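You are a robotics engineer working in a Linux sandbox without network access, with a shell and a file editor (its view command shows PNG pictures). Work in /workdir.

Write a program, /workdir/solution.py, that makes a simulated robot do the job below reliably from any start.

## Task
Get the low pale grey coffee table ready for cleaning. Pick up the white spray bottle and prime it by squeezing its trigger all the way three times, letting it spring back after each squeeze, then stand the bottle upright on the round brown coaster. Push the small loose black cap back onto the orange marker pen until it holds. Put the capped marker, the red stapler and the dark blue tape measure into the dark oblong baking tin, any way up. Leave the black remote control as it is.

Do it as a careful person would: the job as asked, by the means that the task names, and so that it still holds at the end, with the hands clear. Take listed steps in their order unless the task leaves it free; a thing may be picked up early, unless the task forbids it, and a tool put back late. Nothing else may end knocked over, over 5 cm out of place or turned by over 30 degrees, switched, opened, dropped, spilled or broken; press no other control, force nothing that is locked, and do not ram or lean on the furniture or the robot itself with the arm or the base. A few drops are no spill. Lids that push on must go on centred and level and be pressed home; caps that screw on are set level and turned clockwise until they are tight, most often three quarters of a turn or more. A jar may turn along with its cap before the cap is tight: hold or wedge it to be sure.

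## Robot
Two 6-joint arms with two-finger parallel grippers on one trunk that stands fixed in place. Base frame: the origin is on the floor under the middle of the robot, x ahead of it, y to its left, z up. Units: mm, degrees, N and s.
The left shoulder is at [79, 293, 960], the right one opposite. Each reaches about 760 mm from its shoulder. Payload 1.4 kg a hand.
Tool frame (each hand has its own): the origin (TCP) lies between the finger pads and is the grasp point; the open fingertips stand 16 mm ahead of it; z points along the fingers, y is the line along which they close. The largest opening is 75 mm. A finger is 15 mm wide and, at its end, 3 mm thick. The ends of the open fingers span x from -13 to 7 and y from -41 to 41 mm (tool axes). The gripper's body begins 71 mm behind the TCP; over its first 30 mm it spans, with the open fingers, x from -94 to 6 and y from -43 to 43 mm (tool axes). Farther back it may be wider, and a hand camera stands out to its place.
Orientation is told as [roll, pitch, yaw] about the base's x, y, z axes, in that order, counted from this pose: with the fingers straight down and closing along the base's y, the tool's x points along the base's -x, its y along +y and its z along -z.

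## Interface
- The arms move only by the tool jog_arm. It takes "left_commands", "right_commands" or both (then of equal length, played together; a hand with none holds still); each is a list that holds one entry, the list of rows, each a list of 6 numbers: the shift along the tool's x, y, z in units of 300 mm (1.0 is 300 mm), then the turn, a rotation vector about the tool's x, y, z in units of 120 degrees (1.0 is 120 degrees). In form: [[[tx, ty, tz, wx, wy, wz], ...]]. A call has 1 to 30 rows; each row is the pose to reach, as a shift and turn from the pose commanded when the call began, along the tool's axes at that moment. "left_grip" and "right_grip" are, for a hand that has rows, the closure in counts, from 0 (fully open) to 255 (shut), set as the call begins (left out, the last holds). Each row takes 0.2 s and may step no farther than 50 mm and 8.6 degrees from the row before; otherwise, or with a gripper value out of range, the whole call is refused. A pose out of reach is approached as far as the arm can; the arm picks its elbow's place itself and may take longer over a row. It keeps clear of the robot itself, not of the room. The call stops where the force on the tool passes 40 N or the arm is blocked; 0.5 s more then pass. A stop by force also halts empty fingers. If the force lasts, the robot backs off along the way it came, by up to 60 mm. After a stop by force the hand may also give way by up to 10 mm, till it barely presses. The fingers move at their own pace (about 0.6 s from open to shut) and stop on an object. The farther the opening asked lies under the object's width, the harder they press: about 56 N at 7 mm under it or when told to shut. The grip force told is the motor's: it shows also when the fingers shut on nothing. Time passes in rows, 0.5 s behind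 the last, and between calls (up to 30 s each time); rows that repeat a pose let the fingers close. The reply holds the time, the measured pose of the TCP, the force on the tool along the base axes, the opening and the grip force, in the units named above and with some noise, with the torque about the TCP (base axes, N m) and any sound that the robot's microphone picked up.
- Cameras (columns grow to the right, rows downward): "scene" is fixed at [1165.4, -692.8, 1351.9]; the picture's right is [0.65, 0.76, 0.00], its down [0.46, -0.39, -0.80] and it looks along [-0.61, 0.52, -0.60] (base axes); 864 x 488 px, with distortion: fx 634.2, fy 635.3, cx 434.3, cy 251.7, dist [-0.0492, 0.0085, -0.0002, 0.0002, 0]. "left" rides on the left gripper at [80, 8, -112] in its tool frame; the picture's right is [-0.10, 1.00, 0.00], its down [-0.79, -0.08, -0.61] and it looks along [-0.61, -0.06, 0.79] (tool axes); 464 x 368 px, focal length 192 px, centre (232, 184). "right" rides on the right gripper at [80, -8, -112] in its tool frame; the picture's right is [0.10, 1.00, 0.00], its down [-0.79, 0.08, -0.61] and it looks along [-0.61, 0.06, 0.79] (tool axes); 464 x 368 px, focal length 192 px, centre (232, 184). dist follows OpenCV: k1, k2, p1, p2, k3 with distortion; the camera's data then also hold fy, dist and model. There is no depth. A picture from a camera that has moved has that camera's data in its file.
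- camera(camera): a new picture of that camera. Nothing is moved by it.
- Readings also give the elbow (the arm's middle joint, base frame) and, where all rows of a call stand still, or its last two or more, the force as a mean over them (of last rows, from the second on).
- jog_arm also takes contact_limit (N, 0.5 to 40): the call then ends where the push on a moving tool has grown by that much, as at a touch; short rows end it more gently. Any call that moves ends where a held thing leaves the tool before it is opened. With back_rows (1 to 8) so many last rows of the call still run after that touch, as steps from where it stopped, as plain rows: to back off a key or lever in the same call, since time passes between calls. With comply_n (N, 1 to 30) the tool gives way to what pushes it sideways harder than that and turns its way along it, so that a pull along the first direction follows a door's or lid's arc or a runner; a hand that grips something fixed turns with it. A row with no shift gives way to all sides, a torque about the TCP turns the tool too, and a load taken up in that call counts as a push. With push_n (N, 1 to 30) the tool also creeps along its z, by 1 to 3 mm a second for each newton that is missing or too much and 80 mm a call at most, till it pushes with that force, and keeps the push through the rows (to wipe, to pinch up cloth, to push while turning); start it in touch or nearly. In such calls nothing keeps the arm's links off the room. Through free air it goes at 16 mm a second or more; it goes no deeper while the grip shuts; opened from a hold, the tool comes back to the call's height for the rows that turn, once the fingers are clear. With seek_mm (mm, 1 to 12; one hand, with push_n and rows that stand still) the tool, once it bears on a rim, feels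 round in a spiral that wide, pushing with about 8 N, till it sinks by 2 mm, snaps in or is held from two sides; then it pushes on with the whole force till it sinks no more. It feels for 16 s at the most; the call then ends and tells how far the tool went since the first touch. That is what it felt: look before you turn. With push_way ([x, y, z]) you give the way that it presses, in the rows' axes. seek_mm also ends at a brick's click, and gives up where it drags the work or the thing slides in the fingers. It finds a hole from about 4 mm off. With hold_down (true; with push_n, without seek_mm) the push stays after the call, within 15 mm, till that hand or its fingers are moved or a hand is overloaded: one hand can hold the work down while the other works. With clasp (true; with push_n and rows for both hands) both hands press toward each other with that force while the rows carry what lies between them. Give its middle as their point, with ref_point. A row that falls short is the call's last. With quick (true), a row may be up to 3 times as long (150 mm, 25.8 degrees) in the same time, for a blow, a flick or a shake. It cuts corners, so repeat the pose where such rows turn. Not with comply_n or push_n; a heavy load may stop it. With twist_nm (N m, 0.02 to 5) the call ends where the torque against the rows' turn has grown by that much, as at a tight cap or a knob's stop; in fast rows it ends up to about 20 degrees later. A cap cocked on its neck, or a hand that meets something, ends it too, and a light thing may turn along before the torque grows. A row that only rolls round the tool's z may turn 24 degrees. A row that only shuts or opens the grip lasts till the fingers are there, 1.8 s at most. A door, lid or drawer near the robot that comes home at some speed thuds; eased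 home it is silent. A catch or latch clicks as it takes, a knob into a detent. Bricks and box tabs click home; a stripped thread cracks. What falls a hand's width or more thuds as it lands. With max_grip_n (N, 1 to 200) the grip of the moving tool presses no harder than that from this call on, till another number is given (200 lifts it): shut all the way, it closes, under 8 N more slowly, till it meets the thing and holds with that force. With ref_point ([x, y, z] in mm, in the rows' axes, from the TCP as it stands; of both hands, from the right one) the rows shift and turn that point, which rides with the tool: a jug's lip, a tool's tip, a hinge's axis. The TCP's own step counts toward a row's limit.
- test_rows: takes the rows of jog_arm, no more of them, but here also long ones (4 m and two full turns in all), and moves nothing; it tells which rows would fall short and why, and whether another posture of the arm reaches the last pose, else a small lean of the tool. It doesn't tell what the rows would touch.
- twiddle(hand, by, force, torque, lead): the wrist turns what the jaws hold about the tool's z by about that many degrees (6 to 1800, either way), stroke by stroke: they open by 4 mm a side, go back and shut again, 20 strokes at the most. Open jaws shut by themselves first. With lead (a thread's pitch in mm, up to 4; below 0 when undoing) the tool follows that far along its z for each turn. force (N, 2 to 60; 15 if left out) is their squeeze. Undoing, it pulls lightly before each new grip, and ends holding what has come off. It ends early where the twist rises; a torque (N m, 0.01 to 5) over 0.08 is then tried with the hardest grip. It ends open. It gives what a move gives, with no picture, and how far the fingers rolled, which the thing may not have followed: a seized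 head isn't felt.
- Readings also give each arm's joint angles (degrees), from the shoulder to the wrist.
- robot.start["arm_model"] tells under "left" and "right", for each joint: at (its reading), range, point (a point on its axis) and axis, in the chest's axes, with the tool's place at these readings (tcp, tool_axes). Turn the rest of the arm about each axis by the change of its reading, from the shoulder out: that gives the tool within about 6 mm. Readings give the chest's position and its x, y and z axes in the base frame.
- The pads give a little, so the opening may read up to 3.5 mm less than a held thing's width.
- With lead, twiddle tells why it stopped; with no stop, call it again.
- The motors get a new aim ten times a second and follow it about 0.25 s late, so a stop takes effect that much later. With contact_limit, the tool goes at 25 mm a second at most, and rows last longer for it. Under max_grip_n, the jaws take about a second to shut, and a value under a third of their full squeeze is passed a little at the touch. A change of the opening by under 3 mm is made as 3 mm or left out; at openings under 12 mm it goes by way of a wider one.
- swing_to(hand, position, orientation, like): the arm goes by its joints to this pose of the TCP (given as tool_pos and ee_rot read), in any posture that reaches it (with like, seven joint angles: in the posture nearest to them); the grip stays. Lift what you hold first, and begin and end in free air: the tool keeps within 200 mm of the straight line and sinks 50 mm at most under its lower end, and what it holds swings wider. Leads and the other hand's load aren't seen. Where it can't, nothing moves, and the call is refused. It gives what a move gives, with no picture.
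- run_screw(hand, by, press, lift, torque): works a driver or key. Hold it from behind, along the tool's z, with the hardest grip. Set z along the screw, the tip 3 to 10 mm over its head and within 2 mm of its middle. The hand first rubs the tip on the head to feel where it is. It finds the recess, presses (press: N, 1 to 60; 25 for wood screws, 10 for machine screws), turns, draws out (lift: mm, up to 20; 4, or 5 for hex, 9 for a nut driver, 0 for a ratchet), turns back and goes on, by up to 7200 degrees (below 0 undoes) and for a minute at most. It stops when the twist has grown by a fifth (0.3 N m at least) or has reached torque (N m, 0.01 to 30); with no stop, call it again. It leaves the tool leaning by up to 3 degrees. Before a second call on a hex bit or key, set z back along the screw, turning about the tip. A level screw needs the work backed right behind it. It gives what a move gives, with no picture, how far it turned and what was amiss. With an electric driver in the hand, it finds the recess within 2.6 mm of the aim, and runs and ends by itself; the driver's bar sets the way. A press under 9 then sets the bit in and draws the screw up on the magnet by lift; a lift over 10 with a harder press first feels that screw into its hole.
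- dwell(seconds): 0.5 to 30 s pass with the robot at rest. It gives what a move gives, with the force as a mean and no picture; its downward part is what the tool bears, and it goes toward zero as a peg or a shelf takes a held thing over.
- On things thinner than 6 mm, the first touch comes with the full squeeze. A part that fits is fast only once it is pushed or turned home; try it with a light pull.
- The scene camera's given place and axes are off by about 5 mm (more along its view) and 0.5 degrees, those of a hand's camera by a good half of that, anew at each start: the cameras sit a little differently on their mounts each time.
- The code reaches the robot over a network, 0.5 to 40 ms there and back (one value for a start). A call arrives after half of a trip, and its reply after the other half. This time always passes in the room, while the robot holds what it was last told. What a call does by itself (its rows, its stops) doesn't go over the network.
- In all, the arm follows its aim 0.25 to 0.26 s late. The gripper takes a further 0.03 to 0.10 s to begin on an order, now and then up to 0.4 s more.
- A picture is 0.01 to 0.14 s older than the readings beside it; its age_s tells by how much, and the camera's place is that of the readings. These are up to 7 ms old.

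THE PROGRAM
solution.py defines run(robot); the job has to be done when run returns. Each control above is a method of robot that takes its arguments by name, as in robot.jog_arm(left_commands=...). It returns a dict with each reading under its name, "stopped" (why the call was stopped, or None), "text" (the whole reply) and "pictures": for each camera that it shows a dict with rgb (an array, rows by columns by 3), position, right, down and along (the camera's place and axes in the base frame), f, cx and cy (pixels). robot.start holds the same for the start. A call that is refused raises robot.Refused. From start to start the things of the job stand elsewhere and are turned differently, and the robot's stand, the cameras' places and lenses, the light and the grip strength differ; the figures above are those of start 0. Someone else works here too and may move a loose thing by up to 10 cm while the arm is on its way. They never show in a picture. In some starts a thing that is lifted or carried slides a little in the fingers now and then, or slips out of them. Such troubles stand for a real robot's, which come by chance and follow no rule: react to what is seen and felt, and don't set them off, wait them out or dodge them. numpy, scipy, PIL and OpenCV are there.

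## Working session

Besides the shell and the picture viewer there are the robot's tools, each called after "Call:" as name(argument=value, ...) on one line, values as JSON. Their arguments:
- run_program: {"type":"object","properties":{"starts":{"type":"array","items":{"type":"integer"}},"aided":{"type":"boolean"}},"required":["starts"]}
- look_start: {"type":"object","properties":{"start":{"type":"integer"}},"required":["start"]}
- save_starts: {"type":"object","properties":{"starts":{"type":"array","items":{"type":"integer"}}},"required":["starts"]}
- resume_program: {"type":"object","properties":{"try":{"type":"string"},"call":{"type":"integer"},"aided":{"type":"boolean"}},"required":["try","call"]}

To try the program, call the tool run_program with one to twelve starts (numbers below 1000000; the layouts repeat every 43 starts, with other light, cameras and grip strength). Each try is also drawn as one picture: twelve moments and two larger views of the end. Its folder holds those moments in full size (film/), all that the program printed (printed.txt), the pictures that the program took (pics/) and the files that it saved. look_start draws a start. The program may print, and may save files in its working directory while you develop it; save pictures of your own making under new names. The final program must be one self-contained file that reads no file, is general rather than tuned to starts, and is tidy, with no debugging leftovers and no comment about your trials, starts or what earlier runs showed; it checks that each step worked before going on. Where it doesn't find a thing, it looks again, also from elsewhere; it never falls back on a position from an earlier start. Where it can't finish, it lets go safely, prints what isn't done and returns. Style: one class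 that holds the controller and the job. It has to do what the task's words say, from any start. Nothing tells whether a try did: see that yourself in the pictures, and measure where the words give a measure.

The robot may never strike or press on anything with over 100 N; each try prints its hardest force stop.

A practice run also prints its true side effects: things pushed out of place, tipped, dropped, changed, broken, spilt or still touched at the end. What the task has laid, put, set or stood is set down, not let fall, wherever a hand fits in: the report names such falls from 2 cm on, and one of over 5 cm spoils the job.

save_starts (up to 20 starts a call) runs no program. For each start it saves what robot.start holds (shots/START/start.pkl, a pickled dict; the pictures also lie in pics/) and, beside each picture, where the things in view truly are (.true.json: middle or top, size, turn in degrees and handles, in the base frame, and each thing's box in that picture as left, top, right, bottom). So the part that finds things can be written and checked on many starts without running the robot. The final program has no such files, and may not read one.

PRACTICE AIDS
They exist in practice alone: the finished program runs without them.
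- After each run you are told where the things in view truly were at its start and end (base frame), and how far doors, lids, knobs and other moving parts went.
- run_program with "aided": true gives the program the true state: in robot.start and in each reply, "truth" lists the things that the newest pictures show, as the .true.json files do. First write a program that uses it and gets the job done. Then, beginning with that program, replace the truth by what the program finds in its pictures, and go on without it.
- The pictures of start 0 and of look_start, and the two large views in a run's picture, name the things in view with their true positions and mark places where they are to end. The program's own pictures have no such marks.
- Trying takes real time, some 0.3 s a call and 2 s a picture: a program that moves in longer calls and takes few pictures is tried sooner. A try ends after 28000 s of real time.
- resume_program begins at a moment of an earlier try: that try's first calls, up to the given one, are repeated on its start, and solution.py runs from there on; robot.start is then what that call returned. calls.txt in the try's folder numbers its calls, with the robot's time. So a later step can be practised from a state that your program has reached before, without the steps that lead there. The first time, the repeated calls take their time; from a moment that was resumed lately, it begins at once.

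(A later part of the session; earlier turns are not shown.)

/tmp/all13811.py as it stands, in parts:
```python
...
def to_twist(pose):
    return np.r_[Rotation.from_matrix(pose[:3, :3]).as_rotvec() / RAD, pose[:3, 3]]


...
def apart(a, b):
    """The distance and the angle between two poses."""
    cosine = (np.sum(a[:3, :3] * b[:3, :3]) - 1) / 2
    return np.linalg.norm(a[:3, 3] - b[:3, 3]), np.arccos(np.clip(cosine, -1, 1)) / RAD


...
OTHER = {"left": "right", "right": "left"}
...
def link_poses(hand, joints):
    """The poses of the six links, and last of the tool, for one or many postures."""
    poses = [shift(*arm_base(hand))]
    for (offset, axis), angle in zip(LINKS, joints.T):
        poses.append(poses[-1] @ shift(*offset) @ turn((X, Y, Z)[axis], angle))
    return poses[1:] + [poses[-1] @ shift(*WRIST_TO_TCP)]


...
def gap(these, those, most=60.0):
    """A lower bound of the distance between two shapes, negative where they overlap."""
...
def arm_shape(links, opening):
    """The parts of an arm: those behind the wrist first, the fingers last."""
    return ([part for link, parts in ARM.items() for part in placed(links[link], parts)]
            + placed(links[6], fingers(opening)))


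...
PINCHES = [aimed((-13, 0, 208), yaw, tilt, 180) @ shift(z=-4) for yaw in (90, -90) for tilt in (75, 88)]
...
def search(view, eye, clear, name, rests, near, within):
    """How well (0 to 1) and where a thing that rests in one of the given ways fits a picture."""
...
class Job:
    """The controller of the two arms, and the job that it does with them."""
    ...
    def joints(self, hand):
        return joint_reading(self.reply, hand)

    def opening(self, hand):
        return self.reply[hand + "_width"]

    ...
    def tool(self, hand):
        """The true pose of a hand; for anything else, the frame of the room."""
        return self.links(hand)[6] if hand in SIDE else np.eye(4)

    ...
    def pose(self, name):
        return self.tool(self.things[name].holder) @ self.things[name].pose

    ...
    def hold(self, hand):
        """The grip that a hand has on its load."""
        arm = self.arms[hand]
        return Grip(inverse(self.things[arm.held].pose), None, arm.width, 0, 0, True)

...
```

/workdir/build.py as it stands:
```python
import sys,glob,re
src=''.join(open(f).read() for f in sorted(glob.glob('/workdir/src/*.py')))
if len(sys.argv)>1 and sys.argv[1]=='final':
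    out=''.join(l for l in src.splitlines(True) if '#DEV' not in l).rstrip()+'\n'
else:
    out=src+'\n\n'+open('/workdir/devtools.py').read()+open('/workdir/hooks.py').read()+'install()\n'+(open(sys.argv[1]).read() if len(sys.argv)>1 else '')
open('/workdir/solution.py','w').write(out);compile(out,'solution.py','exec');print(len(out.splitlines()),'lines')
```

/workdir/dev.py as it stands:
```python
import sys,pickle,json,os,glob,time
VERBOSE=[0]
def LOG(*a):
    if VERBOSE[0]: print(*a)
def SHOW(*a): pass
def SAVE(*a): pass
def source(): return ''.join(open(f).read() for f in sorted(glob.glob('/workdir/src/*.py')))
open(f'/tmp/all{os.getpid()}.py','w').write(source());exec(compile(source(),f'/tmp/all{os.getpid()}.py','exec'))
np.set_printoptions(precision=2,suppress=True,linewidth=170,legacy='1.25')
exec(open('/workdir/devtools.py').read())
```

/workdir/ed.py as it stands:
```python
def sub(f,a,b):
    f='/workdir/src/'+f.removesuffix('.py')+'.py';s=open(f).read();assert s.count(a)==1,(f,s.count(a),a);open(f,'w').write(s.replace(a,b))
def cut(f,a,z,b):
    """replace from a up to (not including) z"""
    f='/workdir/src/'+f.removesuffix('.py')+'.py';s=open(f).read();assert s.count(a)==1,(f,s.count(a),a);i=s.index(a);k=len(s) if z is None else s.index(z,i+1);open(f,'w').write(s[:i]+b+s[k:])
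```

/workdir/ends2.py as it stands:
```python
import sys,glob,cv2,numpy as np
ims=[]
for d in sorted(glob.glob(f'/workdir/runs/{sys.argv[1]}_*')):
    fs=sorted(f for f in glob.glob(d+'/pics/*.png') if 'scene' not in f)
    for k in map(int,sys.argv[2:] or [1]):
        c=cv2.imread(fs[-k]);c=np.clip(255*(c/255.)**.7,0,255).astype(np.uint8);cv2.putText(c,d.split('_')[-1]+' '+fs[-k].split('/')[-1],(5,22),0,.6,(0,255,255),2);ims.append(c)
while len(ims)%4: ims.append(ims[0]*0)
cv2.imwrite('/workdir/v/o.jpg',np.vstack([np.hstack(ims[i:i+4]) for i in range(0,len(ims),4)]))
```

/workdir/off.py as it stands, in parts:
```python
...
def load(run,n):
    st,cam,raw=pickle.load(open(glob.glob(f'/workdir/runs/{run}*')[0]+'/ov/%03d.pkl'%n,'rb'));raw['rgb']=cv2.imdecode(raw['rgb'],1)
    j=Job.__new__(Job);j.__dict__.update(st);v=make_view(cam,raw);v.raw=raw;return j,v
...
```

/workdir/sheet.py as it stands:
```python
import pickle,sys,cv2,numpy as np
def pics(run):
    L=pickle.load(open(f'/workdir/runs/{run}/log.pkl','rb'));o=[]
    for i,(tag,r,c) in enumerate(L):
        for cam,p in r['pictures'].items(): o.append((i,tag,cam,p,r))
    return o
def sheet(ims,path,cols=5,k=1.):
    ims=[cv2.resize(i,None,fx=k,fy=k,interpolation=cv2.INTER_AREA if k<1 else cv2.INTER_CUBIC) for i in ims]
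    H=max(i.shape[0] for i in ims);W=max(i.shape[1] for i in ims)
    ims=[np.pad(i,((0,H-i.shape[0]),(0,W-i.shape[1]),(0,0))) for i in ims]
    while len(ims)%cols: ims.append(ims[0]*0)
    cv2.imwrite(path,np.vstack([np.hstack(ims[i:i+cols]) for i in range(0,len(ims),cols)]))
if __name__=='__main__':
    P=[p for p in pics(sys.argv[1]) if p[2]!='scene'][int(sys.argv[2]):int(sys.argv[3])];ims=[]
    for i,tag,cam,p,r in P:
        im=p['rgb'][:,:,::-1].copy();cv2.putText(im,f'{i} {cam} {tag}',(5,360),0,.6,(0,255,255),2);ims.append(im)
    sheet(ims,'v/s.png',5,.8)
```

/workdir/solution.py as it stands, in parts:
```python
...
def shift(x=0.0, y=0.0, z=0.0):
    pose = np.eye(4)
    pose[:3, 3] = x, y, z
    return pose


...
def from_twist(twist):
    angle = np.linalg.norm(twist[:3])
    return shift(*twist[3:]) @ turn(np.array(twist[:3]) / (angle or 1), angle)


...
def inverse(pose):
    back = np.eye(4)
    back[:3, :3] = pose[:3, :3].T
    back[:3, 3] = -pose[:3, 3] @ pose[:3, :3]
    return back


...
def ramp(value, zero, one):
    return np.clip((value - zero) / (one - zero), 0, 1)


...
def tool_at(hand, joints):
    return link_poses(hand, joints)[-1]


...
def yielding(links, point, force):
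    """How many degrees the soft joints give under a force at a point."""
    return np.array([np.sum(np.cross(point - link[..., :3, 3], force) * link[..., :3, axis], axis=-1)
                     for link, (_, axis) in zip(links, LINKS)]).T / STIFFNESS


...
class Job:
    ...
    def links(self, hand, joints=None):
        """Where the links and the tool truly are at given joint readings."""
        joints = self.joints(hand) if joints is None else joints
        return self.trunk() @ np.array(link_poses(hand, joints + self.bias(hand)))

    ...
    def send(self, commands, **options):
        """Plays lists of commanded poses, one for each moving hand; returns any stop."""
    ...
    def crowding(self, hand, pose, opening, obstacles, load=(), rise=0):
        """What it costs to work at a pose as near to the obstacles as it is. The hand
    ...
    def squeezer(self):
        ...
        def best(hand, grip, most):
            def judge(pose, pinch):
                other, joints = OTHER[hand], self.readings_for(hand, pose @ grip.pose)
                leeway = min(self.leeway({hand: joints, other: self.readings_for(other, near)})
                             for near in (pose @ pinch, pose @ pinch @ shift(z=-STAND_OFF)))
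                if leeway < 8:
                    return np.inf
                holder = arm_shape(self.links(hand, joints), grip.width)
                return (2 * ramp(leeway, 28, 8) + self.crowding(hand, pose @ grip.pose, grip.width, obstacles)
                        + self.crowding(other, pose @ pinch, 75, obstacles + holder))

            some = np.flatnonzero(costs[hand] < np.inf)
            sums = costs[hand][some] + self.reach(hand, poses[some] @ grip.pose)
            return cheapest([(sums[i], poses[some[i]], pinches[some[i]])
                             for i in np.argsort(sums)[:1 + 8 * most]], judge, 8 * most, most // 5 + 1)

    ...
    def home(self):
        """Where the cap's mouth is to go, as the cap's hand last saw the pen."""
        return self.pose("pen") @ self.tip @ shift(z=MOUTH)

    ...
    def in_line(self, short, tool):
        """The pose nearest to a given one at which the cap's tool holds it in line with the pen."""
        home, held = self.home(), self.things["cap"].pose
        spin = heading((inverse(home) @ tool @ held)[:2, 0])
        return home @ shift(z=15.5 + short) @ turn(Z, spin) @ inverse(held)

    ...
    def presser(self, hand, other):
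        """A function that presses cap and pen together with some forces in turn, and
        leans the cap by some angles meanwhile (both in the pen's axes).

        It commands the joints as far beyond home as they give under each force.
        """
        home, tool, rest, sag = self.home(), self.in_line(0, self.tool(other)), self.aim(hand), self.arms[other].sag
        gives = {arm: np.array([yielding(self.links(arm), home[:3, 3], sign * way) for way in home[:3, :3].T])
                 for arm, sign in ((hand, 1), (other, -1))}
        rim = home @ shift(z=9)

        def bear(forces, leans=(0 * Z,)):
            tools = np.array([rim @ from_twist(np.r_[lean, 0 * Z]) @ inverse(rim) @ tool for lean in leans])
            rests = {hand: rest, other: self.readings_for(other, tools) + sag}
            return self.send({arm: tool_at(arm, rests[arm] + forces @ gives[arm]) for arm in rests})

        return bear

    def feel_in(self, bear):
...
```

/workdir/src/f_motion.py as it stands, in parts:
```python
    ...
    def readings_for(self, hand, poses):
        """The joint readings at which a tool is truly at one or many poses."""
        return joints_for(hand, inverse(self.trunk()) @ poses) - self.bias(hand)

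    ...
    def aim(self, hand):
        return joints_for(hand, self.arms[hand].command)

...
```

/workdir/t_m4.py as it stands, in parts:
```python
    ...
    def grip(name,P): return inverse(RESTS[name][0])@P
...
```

Call:
run_program(starts=[25,26,27,28,29,20,7,8])

```text
start 25: the program ran to its end; ended at 320 s after 290 calls; force stops 0; side effects: none; picture: runs/035_start25/film.png
truly, at the start (base frame, mm): spray bottle middle [556.0, -97.0, 587.0], turned -92.0 degrees; spray bottle trigger middle [558.0, -60.0, 677.0], turned to -0.0 degrees (shut 0.0, open 20.0); coaster middle [669.0, -154.0, 455.0], turned 136.0 degrees; marker pen middle [495.0, -201.0, 459.0], turned 107.0 degrees; loaf tin middle [367.0, 12.0, 487.0], turned -164.0 degrees; stapler middle [523.0, -444.0, 468.0], turned 83.0 degrees; tape measure middle [390.0, 173.0, 485.0], turned -74.0 degrees; stapler arm middle [523.0, -443.0, 493.0], turned to -0.0 degrees (shut 0.0, open 9.0); marker cap middle [378.0, -150.0, 467.0], turned 0.0 degrees; coffee table middle [563.0, 100.0, 225.0], turned 0.0 degrees; remote control middle [753.0, -350.0, 461.0], turned 60.0 degrees
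truly, at the end (base frame, mm): spray bottle middle [668.0, -151.0, 593.0], turned 176.0 degrees; spray bottle trigger middle [704.0, -153.0, 683.0], turned to -0.0 degrees (shut 0.0, open 20.0); coaster middle [669.0, -154.0, 455.0], turned 137.0 degrees; marker pen middle [336.0, 20.0, 463.0], turned 106.0 degrees; loaf tin middle [367.0, 12.0, 487.0], turned -164.0 degrees; stapler middle [347.0, -12.0, 472.0], turned -164.0 degrees; tape measure middle [444.0, 29.0, 489.0], turned -74.0 degrees
truly, parts that move: spray bottle trigger turns from 0 (shut) to 20 (open) degrees: -0 at the start, -0 to 20 on the way, -0 at the end; stapler arm turns from 0 (shut) to 9 (open) degrees: -0 at the start, -0 to -0 on the way, -0 at the end
The job is done.

start 26: the program ran to its end; ended at 409 s after 362 calls; force stops 0; side effects: none; picture: runs/035_start26/film.png
truly, at the start (base frame, mm): spray bottle middle [668.0, -209.0, 587.0], turned 1.0 degrees; spray bottle trigger middle [631.0, -210.0, 677.0], turned to -0.0 degrees (shut 0.0, open 20.0); coaster middle [658.0, -325.0, 455.0], turned 164.0 degrees; marker pen middle [437.0, -338.0, 459.0], turned 107.0 degrees; loaf tin middle [409.0, -138.0, 487.0], turned 5.0 degrees; stapler middle [266.0, -496.0, 468.0], turned 175.0 degrees; tape measure middle [327.0, 41.0, 485.0], turned 115.0 degrees; marker cap middle [320.0, -287.0, 467.0], turned 0.0 degrees; stapler arm middle [265.0, -496.0, 493.0], turned to -0.0 degrees (shut 0.0, open 9.0); coffee table middle [505.0, -37.0, 225.0], turned 0.0 degrees
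truly, at the end (base frame, mm): spray bottle middle [662.0, -324.0, 593.0], turned 5.0 degrees; spray bottle trigger middle [626.0, -328.0, 683.0], turned to -0.0 degrees (shut 0.0, open 20.0); coaster middle [658.0, -325.0, 455.0], turned 164.0 degrees; marker pen middle [448.0, -114.0, 463.0], turned 95.0 degrees; loaf tin middle [409.0, -138.0, 487.0], turned 5.0 degrees; tape measure middle [333.0, -140.0, 489.0], turned 95.0 degrees
truly, parts that move: spray bottle trigger turns from 0 (shut) to 20 (open) degrees: -0 at the start, -0 to 20 on the way, -0 at the end; stapler arm turns from 0 (shut) to 9 (open) degrees: -0 at the start, -0 to -0 on the way, -0 at the end
Mishaps: the arm can't follow its path
The job is done.

start 27: the program ran to its end; ended at 355 s after 316 calls; force stops 0; side effects: none; picture: runs/035_start27/film.png
truly, at the start (base frame, mm): spray bottle middle [524.0, 101.0, 587.0], turned 109.0 degrees; spray bottle trigger middle [535.0, 66.0, 677.0], turned to -0.0 degrees (shut 0.0, open 20.0); coaster middle [599.0, -43.0, 455.0], turned 71.0 degrees; marker pen middle [407.0, -101.0, 459.0], turned 107.0 degrees; loaf tin middle [314.0, 105.0, 487.0], turned 14.0 degrees; stapler middle [489.0, -245.0, 468.0], turned -60.0 degrees; tape measure middle [271.0, 257.0, 485.0], turned 49.0 degrees; stapler arm middle [490.0, -246.0, 493.0], turned to -0.0 degrees (shut 0.0, open 9.0); marker cap middle [290.0, -50.0, 467.0], turned 0.0 degrees; coffee table middle [475.0, 200.0, 225.0], turned 0.0 degrees
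truly, at the end (base frame, mm): spray bottle middle [601.0, -45.0, 593.0], turned 143.0 degrees; spray bottle trigger middle [630.0, -67.0, 683.0], turned to -0.0 degrees (shut 0.0, open 20.0); coaster middle [599.0, -43.0, 455.0], turned 71.0 degrees; marker pen middle [289.0, 72.0, 463.0], turned 104.0 degrees; loaf tin middle [314.0, 105.0, 487.0], turned 14.0 degrees; stapler middle [284.0, 117.0, 472.0], turned 15.0 degrees; tape measure middle [389.0, 118.0, 489.0], turned -76.0 degrees
truly, parts that move: spray bottle trigger turns from 0 (shut) to 20 (open) degrees: -0 at the start, -0 to 20 on the way, -0 at the end; stapler arm turns from 0 (shut) to 9 (open) degrees: -0 at the start, -0 to -0 on the way, -0 at the end
The job is done.

start 28: the program ran to its end; ended at 479 s after 450 calls; force stops 0; side effects: none; picture: runs/035_start28/film.png
truly, at the start (base frame, mm): spray bottle middle [517.0, -154.0, 587.0], turned 61.0 degrees; spray bottle trigger middle [499.0, -186.0, 677.0], turned to -0.0 degrees (shut 0.0, open 20.0); coaster middle [615.0, -310.0, 455.0], turned -123.0 degrees; marker pen middle [387.0, -351.0, 459.0], turned 107.0 degrees; loaf tin middle [290.0, -181.0, 487.0], turned -18.0 degrees; stapler middle [210.0, -507.0, 468.0], turned 61.0 degrees; tape measure middle [376.0, -31.0, 485.0], turned 160.0 degrees; marker cap middle [270.0, -300.0, 467.0], turned 0.0 degrees; stapler arm middle [211.0, -506.0, 493.0], turned to -0.0 degrees (shut 0.0, open 9.0); coffee table middle [455.0, -50.0, 225.0], turned 0.0 degrees
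truly, at the end (base frame, mm): spray bottle middle [615.0, -307.0, 593.0], turned 3.0 degrees; spray bottle trigger middle [579.0, -308.0, 683.0], turned to -0.0 degrees (shut 0.0, open 20.0); coaster middle [615.0, -310.0, 455.0], turned -123.0 degrees; marker pen middle [283.0, -160.0, 463.0], turned 71.0 degrees; loaf tin middle [292.0, -181.0, 487.0], turned -18.0 degrees; stapler middle [267.0, -188.0, 472.0], turned 160.0 degrees; tape measure middle [368.0, -204.0, 489.0], turned -108.0 degrees
truly, parts that move: spray bottle trigger turns from 0 (shut) to 20 (open) degrees: -0 at the start, -0 to 20 on the way, -0 at the end; stapler arm turns from 0 (shut) to 9 (open) degrees: -0 at the start, -0 to 1.5 on the way, -0 at the end
Mishaps: the arm can't follow its path; the pen was not where it had been
The job is done.

start 29: the program ran to its end; ended at 369 s after 315 calls; force stops 0; side effects: none; picture: runs/035_start29/film.png
truly, at the start (base frame, mm): spray bottle middle [578.0, 273.0, 587.0], turned 173.0 degrees; spray bottle trigger middle [615.0, 268.0, 677.0], turned to -0.0 degrees (shut 0.0, open 20.0); coaster middle [645.0, 52.0, 455.0], turned 107.0 degrees; marker pen middle [437.0, -8.0, 459.0], turned 107.0 degrees; loaf tin middle [368.0, 186.0, 487.0], turned -178.0 degrees; stapler middle [477.0, -167.0, 468.0], turned 127.0 degrees; tape measure middle [354.0, 366.0, 485.0], turned 58.0 degrees; coffee table middle [505.0, 293.0, 225.0], turned 0.0 degrees; marker cap middle [320.0, 43.0, 467.0], turned 0.0 degrees; stapler arm middle [476.0, -166.0, 493.0], turned to -0.0 degrees (shut 0.0, open 9.0)
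truly, at the end (base frame, mm): spray bottle middle [649.0, 49.0, 593.0], turned 126.0 degrees; coaster middle [645.0, 52.0, 455.0], turned 107.0 degrees; marker pen middle [394.0, 207.0, 463.0], turned -88.0 degrees; loaf tin middle [372.0, 184.0, 487.0], turned -178.0 degrees; stapler middle [400.0, 167.0, 472.0], turned -178.0 degrees; tape measure middle [289.0, 180.0, 489.0], turned -89.0 degrees
truly, parts that move: spray bottle trigger turns from 0 (shut) to 20 (open) degrees: -0 at the start, -0 to 20 on the way, -0 at the end; stapler arm turns from 0 (shut) to 9 (open) degrees: -0 at the start, -0 to -0 on the way, -0 at the end
The job is done.

start 20: the program ran to its end; ended at 390 s after 356 calls; force stops 0; side effects: none; picture: runs/035_start20/film.png
truly, at the start (base frame, mm): spray bottle middle [662.0, -115.0, 587.0], turned 42.0 degrees; spray bottle trigger middle [635.0, -139.0, 677.0], turned to -0.0 degrees (shut 0.0, open 20.0); coaster middle [673.0, -264.0, 455.0], turned 158.0 degrees; marker pen middle [437.0, -324.0, 459.0], turned 107.0 degrees; loaf tin middle [376.0, -161.0, 487.0], turned 168.0 degrees; stapler middle [281.0, -441.0, 468.0], turned 124.0 degrees; tape measure middle [430.0, -38.0, 485.0], turned 172.0 degrees; stapler arm middle [280.0, -440.0, 493.0], turned to -0.0 degrees (shut 0.0, open 9.0); marker cap middle [320.0, -273.0, 467.0], turned 0.0 degrees
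truly, at the end (base frame, mm): spray bottle middle [672.0, -264.0, 593.0], turned 0.0 degrees; spray bottle trigger middle [635.0, -264.0, 683.0], turned to -0.0 degrees (shut 0.0, open 20.0); coaster middle [673.0, -264.0, 455.0], turned 158.0 degrees; marker pen middle [361.0, -177.0, 463.0], turned -102.0 degrees; loaf tin middle [378.0, -161.0, 487.0], turned 168.0 degrees; tape measure middle [461.0, -174.0, 489.0], turned -101.0 degrees
truly, parts that move: spray bottle trigger turns from 0 (shut) to 20 (open) degrees: -0 at the start, -0 to 20 on the way, -0 at the end; stapler arm turns from 0 (shut) to 9 (open) degrees: -0 at the start, -0 to -0 on the way, -0 at the end
The job is done.

start 7: the program ran to its end; ended at 343 s after 288 calls; force stops 0; side effects: none; picture: runs/035_start7/film.png
truly, at the start (base frame, mm): spray bottle middle [646.0, 237.0, 587.0], turned -16.0 degrees; spray bottle trigger middle [610.0, 247.0, 677.0], turned to -0.0 degrees (shut 0.0, open 20.0); coaster middle [658.0, 10.0, 455.0], turned -165.0 degrees; marker pen middle [441.0, -51.0, 459.0], turned 107.0 degrees; loaf tin middle [423.0, 123.0, 487.0], turned 16.0 degrees; stapler middle [285.0, -254.0, 468.0], turned 134.0 degrees; tape measure middle [481.0, 317.0, 485.0], turned 42.0 degrees; marker cap middle [324.0, 0.0, 467.0], turned 0.0 degrees; coffee table middle [509.0, 250.0, 225.0], turned 0.0 degrees; stapler arm middle [284.0, -253.0, 493.0], turned to -0.0 degrees (shut 0.0, open 9.0)
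truly, at the end (base frame, mm): spray bottle middle [653.0, 8.0, 593.0], turned -27.0 degrees; spray bottle trigger middle [620.0, 25.0, 683.0], turned to -0.0 degrees (shut 0.0, open 20.0); coaster middle [658.0, 10.0, 455.0], turned -165.0 degrees; marker pen middle [384.0, 132.0, 463.0], turned 107.0 degrees; loaf tin middle [423.0, 123.0, 487.0], turned 16.0 degrees; stapler middle [398.0, 97.0, 472.0], turned -163.0 degrees; tape measure middle [497.0, 135.0, 489.0], turned -73.0 degrees
truly, parts that move: spray bottle trigger turns from 0 (shut) to 20 (open) degrees: -0 at the start, -0 to 20 on the way, -0 at the end; stapler arm turns from 0 (shut) to 9 (open) degrees: -0 at the start, -0 to -0 on the way, -0 at the end
The job is done.

start 8: the program ran to its end; ended at 352 s after 310 calls; force stops 0; side effects: none; picture: runs/035_start8/film.png
truly, at the start (base frame, mm): spray bottle middle [653.0, 146.0, 587.0], turned -34.0 degrees; spray bottle trigger middle [623.0, 167.0, 677.0], turned to -0.0 degrees (shut 0.0, open 20.0); coaster middle [654.0, -38.0, 455.0], turned 98.0 degrees; marker pen middle [387.0, -76.0, 459.0], turned 108.0 degrees; loaf tin middle [352.0, 84.0, 487.0], turned -179.0 degrees; stapler middle [350.0, -280.0, 468.0], turned -76.0 degrees; tape measure middle [435.0, 299.0, 485.0], turned -13.0 degrees; stapler arm middle [350.0, -281.0, 493.0], turned to -0.0 degrees (shut 0.0, open 9.0); marker cap middle [270.0, -25.0, 467.0], turned 0.0 degrees; coffee table middle [455.0, 225.0, 225.0], turned 0.0 degrees; remote control middle [645.0, -225.0, 461.0], turned 60.0 degrees
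truly, at the end (base frame, mm): spray bottle middle [660.0, -39.0, 593.0], turned -30.0 degrees; spray bottle trigger middle [628.0, -21.0, 683.0], turned to -0.0 degrees (shut 0.0, open 20.0); coaster middle [654.0, -38.0, 455.0], turned 97.0 degrees; marker pen middle [318.0, 68.0, 463.0], turned 92.0 degrees; loaf tin middle [352.0, 84.0, 487.0], turned -179.0 degrees; stapler middle [321.0, 97.0, 472.0], turned 4.0 degrees; tape measure middle [429.0, 80.0, 489.0], turned -88.0 degrees
truly, parts that move: spray bottle trigger turns from 0 (shut) to 20 (open) degrees: -0 at the start, -0 to 20 on the way, -0 at the end; stapler arm turns from 0 (shut) to 9 (open) degrees: -0 at the start, -0 to -0 on the way, -0 at the end
  r = _umath_linalg.det(a, signature=signature)
Mishaps: SVD did not converge
The job is done.
```

```bash
cd /workdir; for r in 8 28 26; do echo "== $r"; grep -vE " (match|seek|nib) " runs/035_start$r/log.txt | grep -B4 -A1 "TROUBLE" | cut -c1-330; done; python ends2.py 035 1
```

```text
== 8
 202.5 slide [0.8 9.6]
 203.8 seat 0 [ 3.2 -0.1]
 206.3 push 6 [ 4.  -2.1]
 208.8 push 9 [ 4.2 -4.1]
 208.8 TROUBLE BUG LinAlgError('SVD did not converge') [('cap_pen', 2137), ('press_home', 2110), ('bear', 2070), ('send', 1117), ('to_twist', 52), ('scipy.spatial.transform._rotation.Rotation.from_matrix', 1159), ('svd', 1862), ('_raise_linalgerror_svd_nonconvergence', 172)]
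 216.5 PIC 49 scene
== 28
  94.2 PIC 19 left
  96.4 glide left 1.6 0.4
  96.4 PIC 20 left
  96.4 left hand would fall short: row 3, 4, 5, 6, 7 (row 3: the arm would meet the other arm; short by 6.0 mm and 0.0 degrees; no clear posture reaches the last pose from here; it does with the tool turned by [9.0, -5.0, 10.0] degrees about the base axes)
  96.4 TROUBLE the arm can't follow its path [('prime_bottle', 1875), ('squeeze', 1844), ('glide', 1171), ('line', 1165), ('drive', 1152), ('send', 1123)]
  98.3 PIC 21 scene
--
 112.3 PIC 24 left
 114.5 glide left 1.6 0.3
 114.5 PIC 25 left
 114.5 left hand would fall short: row 6, 7, 8 (row 6: the arm would meet the other arm; short by 8.0 mm and 1.0 degrees; no clear posture reaches the last pose from here; it does with the tool turned by [-15.0, 1.0, 0.0] degrees about the base axes)
 114.5 TROUBLE the arm can't follow its path [('prime_bottle', 1875), ('squeeze', 1844), ('glide', 1171), ('line', 1165), ('drive', 1152), ('send', 1123)]
 116.1 PIC 26 scene
--
 222.0 PIC 45 left
 223.8 glide left 0.4 0.2
 223.8 PIC 46 left
 223.8 PIC 47 scene
 223.8 TROUBLE the pen was not where it had been [('cap_pen', 2130), ('fetch_pen_and_cap', 1935), ('fetch', 1765), ('take', 1647), ('grasp', 1627), ('confirm', 1587)]
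 223.8 PIC 48 scene
== 26
  84.1 PIC 17 left
  86.3 glide left 0.9 0.5
  86.3 PIC 18 left
  86.3 left hand would fall short: row 6, 7 (row 6: the arm would meet the other arm; short by 6.0 mm and 0.0 degrees; no clear posture reaches the last pose from here; it does with the tool turned by [15.0, 0.0, 0.0] degrees about the base axes)
  86.3 TROUBLE the arm can't follow its path [('prime_bottle', 1875), ('squeeze', 1844), ('glide', 1171), ('line', 1165), ('drive', 1152), ('send', 1123)]
  90.0 PIC 19 scene
```

View /workdir/v/o.jpg

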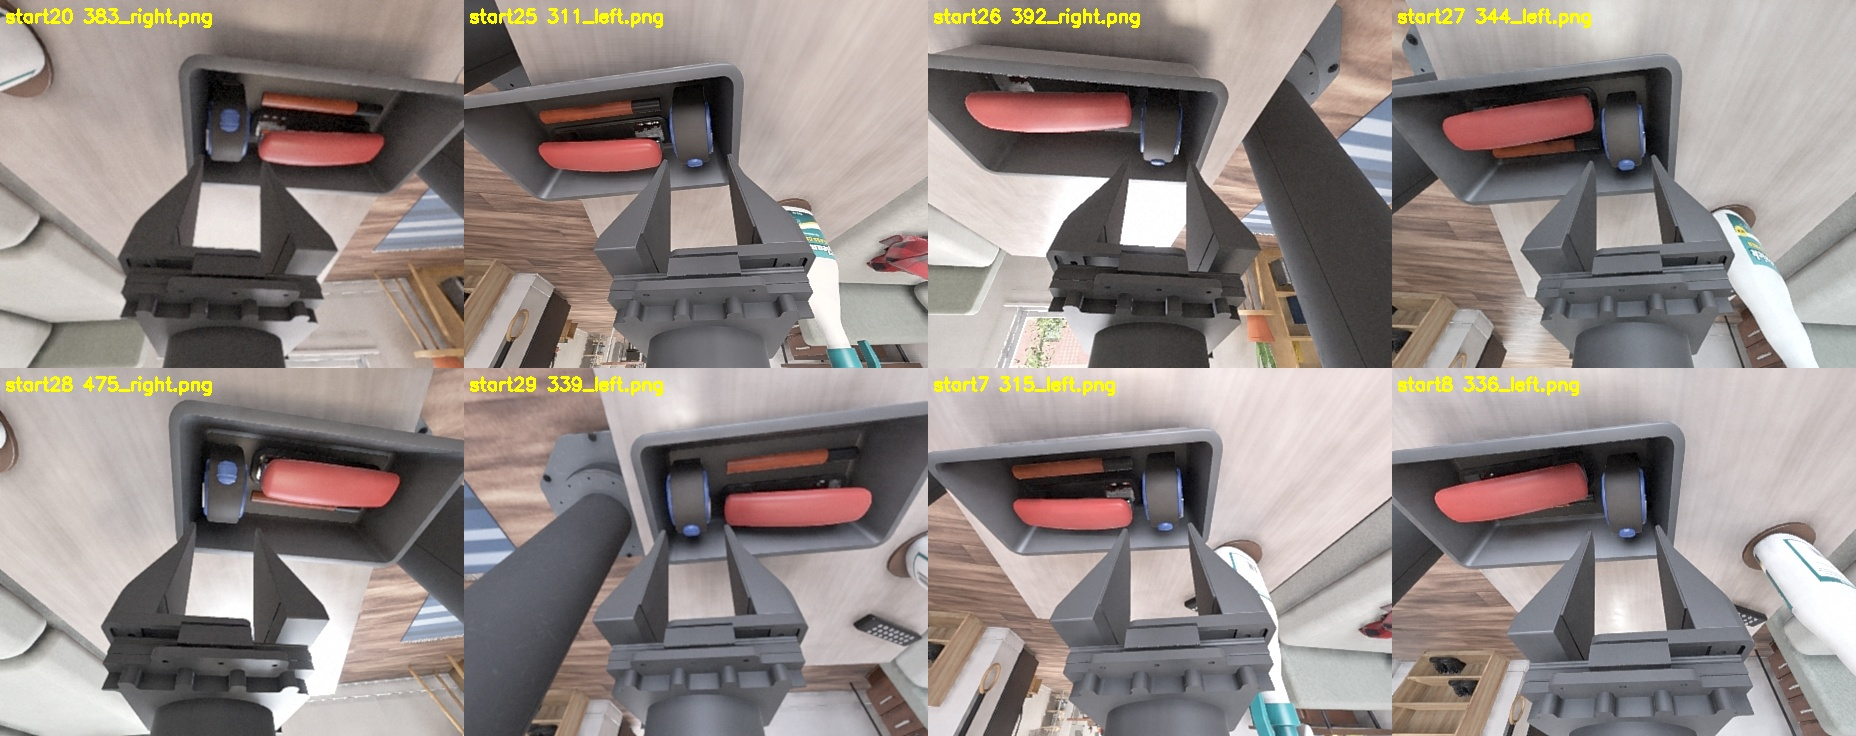

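```bash
cd /workdir && grep "mating plan" runs/035_start8/log.txt | cut -c1-200; cat > t_sq.py <<'E'
from off import *
import re
for d in sorted(glob.glob('runs/03[015]_*')):
    L=[l for l in open(d+'/log.txt') if not re.search(' (match|seek|nib) ',l)];run=d[5:];pic=None;plan=None;done=set()
    for i,l in enumerate(L):
        if 'PIC' in l: pic=int(l.split()[2])
        if 'squeeze plan' in l: plan=l[20:60].strip()
        if 'standbottle' in l: break
        bad='would meet the other' in l
        if plan and (bad or ('squeezed' in l and plan not in done)):
            done.add(plan)
            st,cam,raw=pickle.load(open(d+'/ov/%03d.pkl'%pic,'rb'));j=Job.__new__(Job);j.__dict__.update(st)
            h=j.things['bottle'].holder;o=OTHER[h];B=j.pose('bottle')
            p=min(PINCHES,key=lambda p:apart(B@p,j.tool(o))[1]);q=j.readings_for(o,B@p)
            def parts(qh):
                A=arm_shape(link_poses(h,qh),j.opening(h));C=arm_shape(link_poses(o,q),75)
                g=[(round(gap([a],[c])),x,y) for x,a in enumerate(A) for y,c in enumerate(C)];return min(g)
            print(run,'BAD' if bad else 'ok ',plan,'aim',parts(j.aim(h)),'meas',parts(j.joints(h)),'grip',to_twist(j.hold(h).pose).round()[[1,3,5]],'pinch',[k for k,x in enumerate(PINCHES) if x is p],re.search('short by [\d.]+',l).group() if bad else '')
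E
OMP_NUM_THREADS=1 timeout 300 python t_sq.py 2>&1 | grep -v Warn | cut -c1-200
```

```text
 168.8 mating plan 5.91 (0.2737409899753434, array([ -1.43,  82.89, 101.28, -42.03, -51.24, -66.19]), array([-39.56,  86.35,  51.1 ,  -0.55,  16.  , -28.96]))
 216.5 mating plan 6.19 (-0.0, array([  2.63,  69.27, 130.06, -42.26, -39.36, -73.69]), array([-42.95,  72.81,  85.61, -12.28,  21.32, -82.49]))
  print(run,'BAD' if bad else 'ok ',plan,'aim',parts(j.aim(h)),'meas',parts(j.joints(h)),'grip',to_twist(j.hold(h).pose).round()[[1,3,5]],'pinch',[k for k,x in enumerate(PINCHES) if x is p],re.search(
030_start0 ok  2.43 [420.  30. 557.] aim (17, 11, 6) meas (23, 4, 6) grip [141.   1. 256.] pinch [0] 
030_start1 ok  2.24 [ 480. -120.  512.] aim (26, 11, 6) meas (25, 10, 12) grip [  1.  -6. 250.] pinch [2] 
030_start10 ok  1.45 [510. 180. 512.] aim (44, 2, 0) meas (33, 7, 11) grip [123.   0. 255.] pinch [2] 
030_start13 ok  2.03 [330.  90. 512.] aim (36, 8, 6) meas (18, 7, 12) grip [180.  -1. 254.] pinch [2] 
030_start17 ok  2.54 [450. 180. 557.] aim (38, 2, 0) meas (21, 7, 9) grip [  0.  11. 253.] pinch [0] 
030_start2 ok  2.98 [390.  30. 557.] aim (34, 2, 1) meas (18, 10, 11) grip [ -1.  -1. 256.] pinch [2] 
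030_start3 ok  1.21 [330. -30. 512.] aim (30, 10, 11) meas (21, 10, 10) grip [-170.   -3.  254.] pinch [0] 
030_start4 ok  2.3 [420. -30. 512.] aim (21, 4, 6) meas (23, 7, 11) grip [141.   1. 253.] pinch [2] 
030_start5 ok  1.18 [ 480. -120.  512.] aim (25, 10, 6) meas (22, 10, 9) grip [133.   1. 254.] pinch [0] 
030_start6 ok  2.14 [ 480. -120.  557.] aim (30, 11, 6) meas (40, 10, 12) grip [103.  -1. 256.] pinch [0] 
031_start0 ok  2.39 [420.  30. 557.] aim (15, 12, 6) meas (21, 10, 4) grip [141.  -0. 252.] pinch [0] 
031_start19 ok  1.92 [420.  30. 557.] aim (23, 4, 6) meas (21, 10, 11) grip [ -0.   2. 252.] pinch [2] 
031_start21 ok  2.53 [ 510. -120.  512.] aim (32, 4, 6) meas (19, 10, 7) grip [122.  -1. 252.] pinch [0] 
031_start22 ok  2.7 [ 450. -120.  512.] aim (-5, 2, 0) meas (17, 2, 0) grip [ -0.  -0. 254.] pinch [2] 
031_start22 BAD 2.7 [ 450. -120.  512.] aim (-8, 2, 0) meas (13, 2, 0) grip [ -0.  -0. 254.] pinch [2] short by 7.0
031_start22 ok  2.74 [ 450. -180.  557.] aim (10, 2, 0) meas (16, 2, 0) grip [ -0.  -0. 254.] pinch [2] 
031_start23 ok  1.91 [ 450. -210.  557.] aim (27, 4, 6) meas (29, 4, 6) grip [  1.  12. 252.] pinch [2] 
031_start24 ok  1.75 [330. 120. 482.] aim (27, 2, 0) meas (26, 7, 12) grip [170.   0. 254.] pinch [2] 
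031_start24 BAD 1.75 [330. 120. 482.] aim (27, 2, 0) meas (28, 7, 12) grip [170.   0. 255.] pinch [2] short by 5.0
031_start24 BAD 1.96 [330. 120. 512.] aim (23, 2, 0) meas (26, 7, 12) grip [170.  -1. 255.] pinch [2] short by 5.0
031_start24 ok  1.97 [330.  30. 557.] aim (39, 7, 12) meas (26, 7, 11) grip [170.   1. 254.] pinch [2] 
031_start3 ok  1.06 [330. -30. 512.] aim (39, 4, 6) meas (23, 10, 10) grip [-171.   -1.  253.] pinch [0] 
031_start5 ok  1.45 [ 510. -120.  512.] aim (22, 11, 6) meas (20, 10, 9) grip [134.   3. 251.] pinch [0] 
035_start20 ok  2.1 [480. 120. 512.] aim (26, 2, 0) meas (25, 2, 0) grip [128.   1. 255.] pinch [2] 
035_start25 ok  2.42 [420. 180. 557.] aim (21, 2, 0) meas (22, 2, 0) grip [ -0.  -1. 256.] pinch [0] 
035_start26 BAD 2.55 [420. 150. 482.] aim (16, 2, 0) meas (20, 7, 11) grip [140.   5. 254.] pinch [2] short by 6.0
035_start26 ok  1.7 [390. 180. 512.] aim (22, 2, 0) meas (20, 7, 11) grip [140.   4. 254.] pinch [2] 
035_start27 ok  1.52 [450. -60. 512.] aim (23, 4, 6) meas (22, 10, 9) grip [  1.  -3. 254.] pinch [2] 
035_start28 BAD 2.08 [390.  90. 512.] aim (15, 2, 0) meas (17, 2, 0) grip [159. -12. 261.] pinch [2] short by 6.0
035_start28 BAD 1.9 [390. 120. 557.] aim (19, 8, 6) meas (20, 4, 6) grip [159. -12. 261.] pinch [2] short by 8.0
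035_start28 ok  1.99 [360. -90. 557.] aim (23, 9, 6) meas (22, 4, 6) grip [159. -11. 262.] pinch [2] 
035_start29 ok  2.58 [ 510. -150.  557.] aim (20, 11, 6) meas (17, 4, 6) grip [ -1.  10. 255.] pinch [2] 
035_start7 ok  2.96 [ 390. -150.  482.] aim (13, 2, 0) meas (18, 2, 0) grip [129.  -3. 253.] pinch [0] 
035_start8 ok  2.41 [ 420. -150.  512.] aim (14, 2, 0) meas (17, 10, 8) grip [123.  -4. 253.] pinch [0] 
```

```bash
cd /workdir && python - <<'E'
from ed import *
cut('h_bottle','''                holder = arm_shape(self.links(hand, joints), grip.width)''','''            some = np.flatnonzero''','''                holder = arm_shape(self.links(hand, joints), grip.width)
                pincher = arm_shape(self.links(other, self.readings_for(other, pose @ pinch)), 75)
                elbow_room = min(gap(holder[:2], pincher), gap(pincher[:2], holder))
                return (2 * ramp(leeway, 28, 8) + 2 * ramp(elbow_room, 55, 15)
                        + self.crowding(hand, pose @ grip.pose, grip.width, obstacles)
                        + self.crowding(other, pose @ pinch, 75, obstacles + holder))

''')
cut('i_cap','''        home, tool, rest, sag = self.home()''','''        return bear
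''','''        home, tool = self.home(), self.in_line(0, self.tool(other))
        rim, rest, sag = home @ shift(z=9), self.aim(hand), self.arms[other].sag
        gives = {arm: np.array([yielding(self.links(arm), home[:3, 3], sign * way)
                                for way in home[:3, :3].T]) for arm, sign in ((hand, 1), (other, -1))}

        def bear(forces, leans=(0 * Z,)):
            tools = np.array([rim @ from_twist(np.r_[lean, 0 * Z]) @ inverse(rim) @ tool
                              for lean in leans])
            leaning = self.readings_for(other, tools)
            leaning[np.isnan(leaning).any(axis=1)] = self.joints(other)
            rests = {hand: rest, other: leaning + sag}
            return self.send({arm: tool_at(arm, rests[arm] + forces @ gives[arm]) for arm in rests})

''')
E
python build.py final; awk 'length>100' solution.py | wc -l; awk 'length>110' solution.py | wc -l; wc -l solution.py; python -m pyflakes solution.py 2>&1 | head; python - <<'E'
import re
s=open('/workdir/solution.py').read()
for n in sorted(set(re.findall(r'def (\w+)',s))|set(re.findall(r'^([A-Z_]+)\b',s,re.M))):
    if len(re.findall(r'\b'+n+r'\b',s))<2: print('unused',n)
E
python build.py; OMP_NUM_THREADS=1 timeout 500 python t_job.py 2 7 8 20 22 24 26 28 3 | cut -c1-200
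```

```text
2267 lines
65
4
2267 solution.py
python3.13: No module named pyflakes
unused __init__
2375 lines
 7  26s botL penR capL staR tapL   
 8  24s botL penR capL staR tapL   
20  27s botR penR penL capR marR staR tapR   
22  21s botL penR capL marR staR tapL   
24  26s botR penR penL capR staR tapL   
26  29s botR penR penL capR marR staR tapR   
28  36s botR penR penL capR marR staR tapR   
 3  45s botL penL penR capL staL staR tapR   
```

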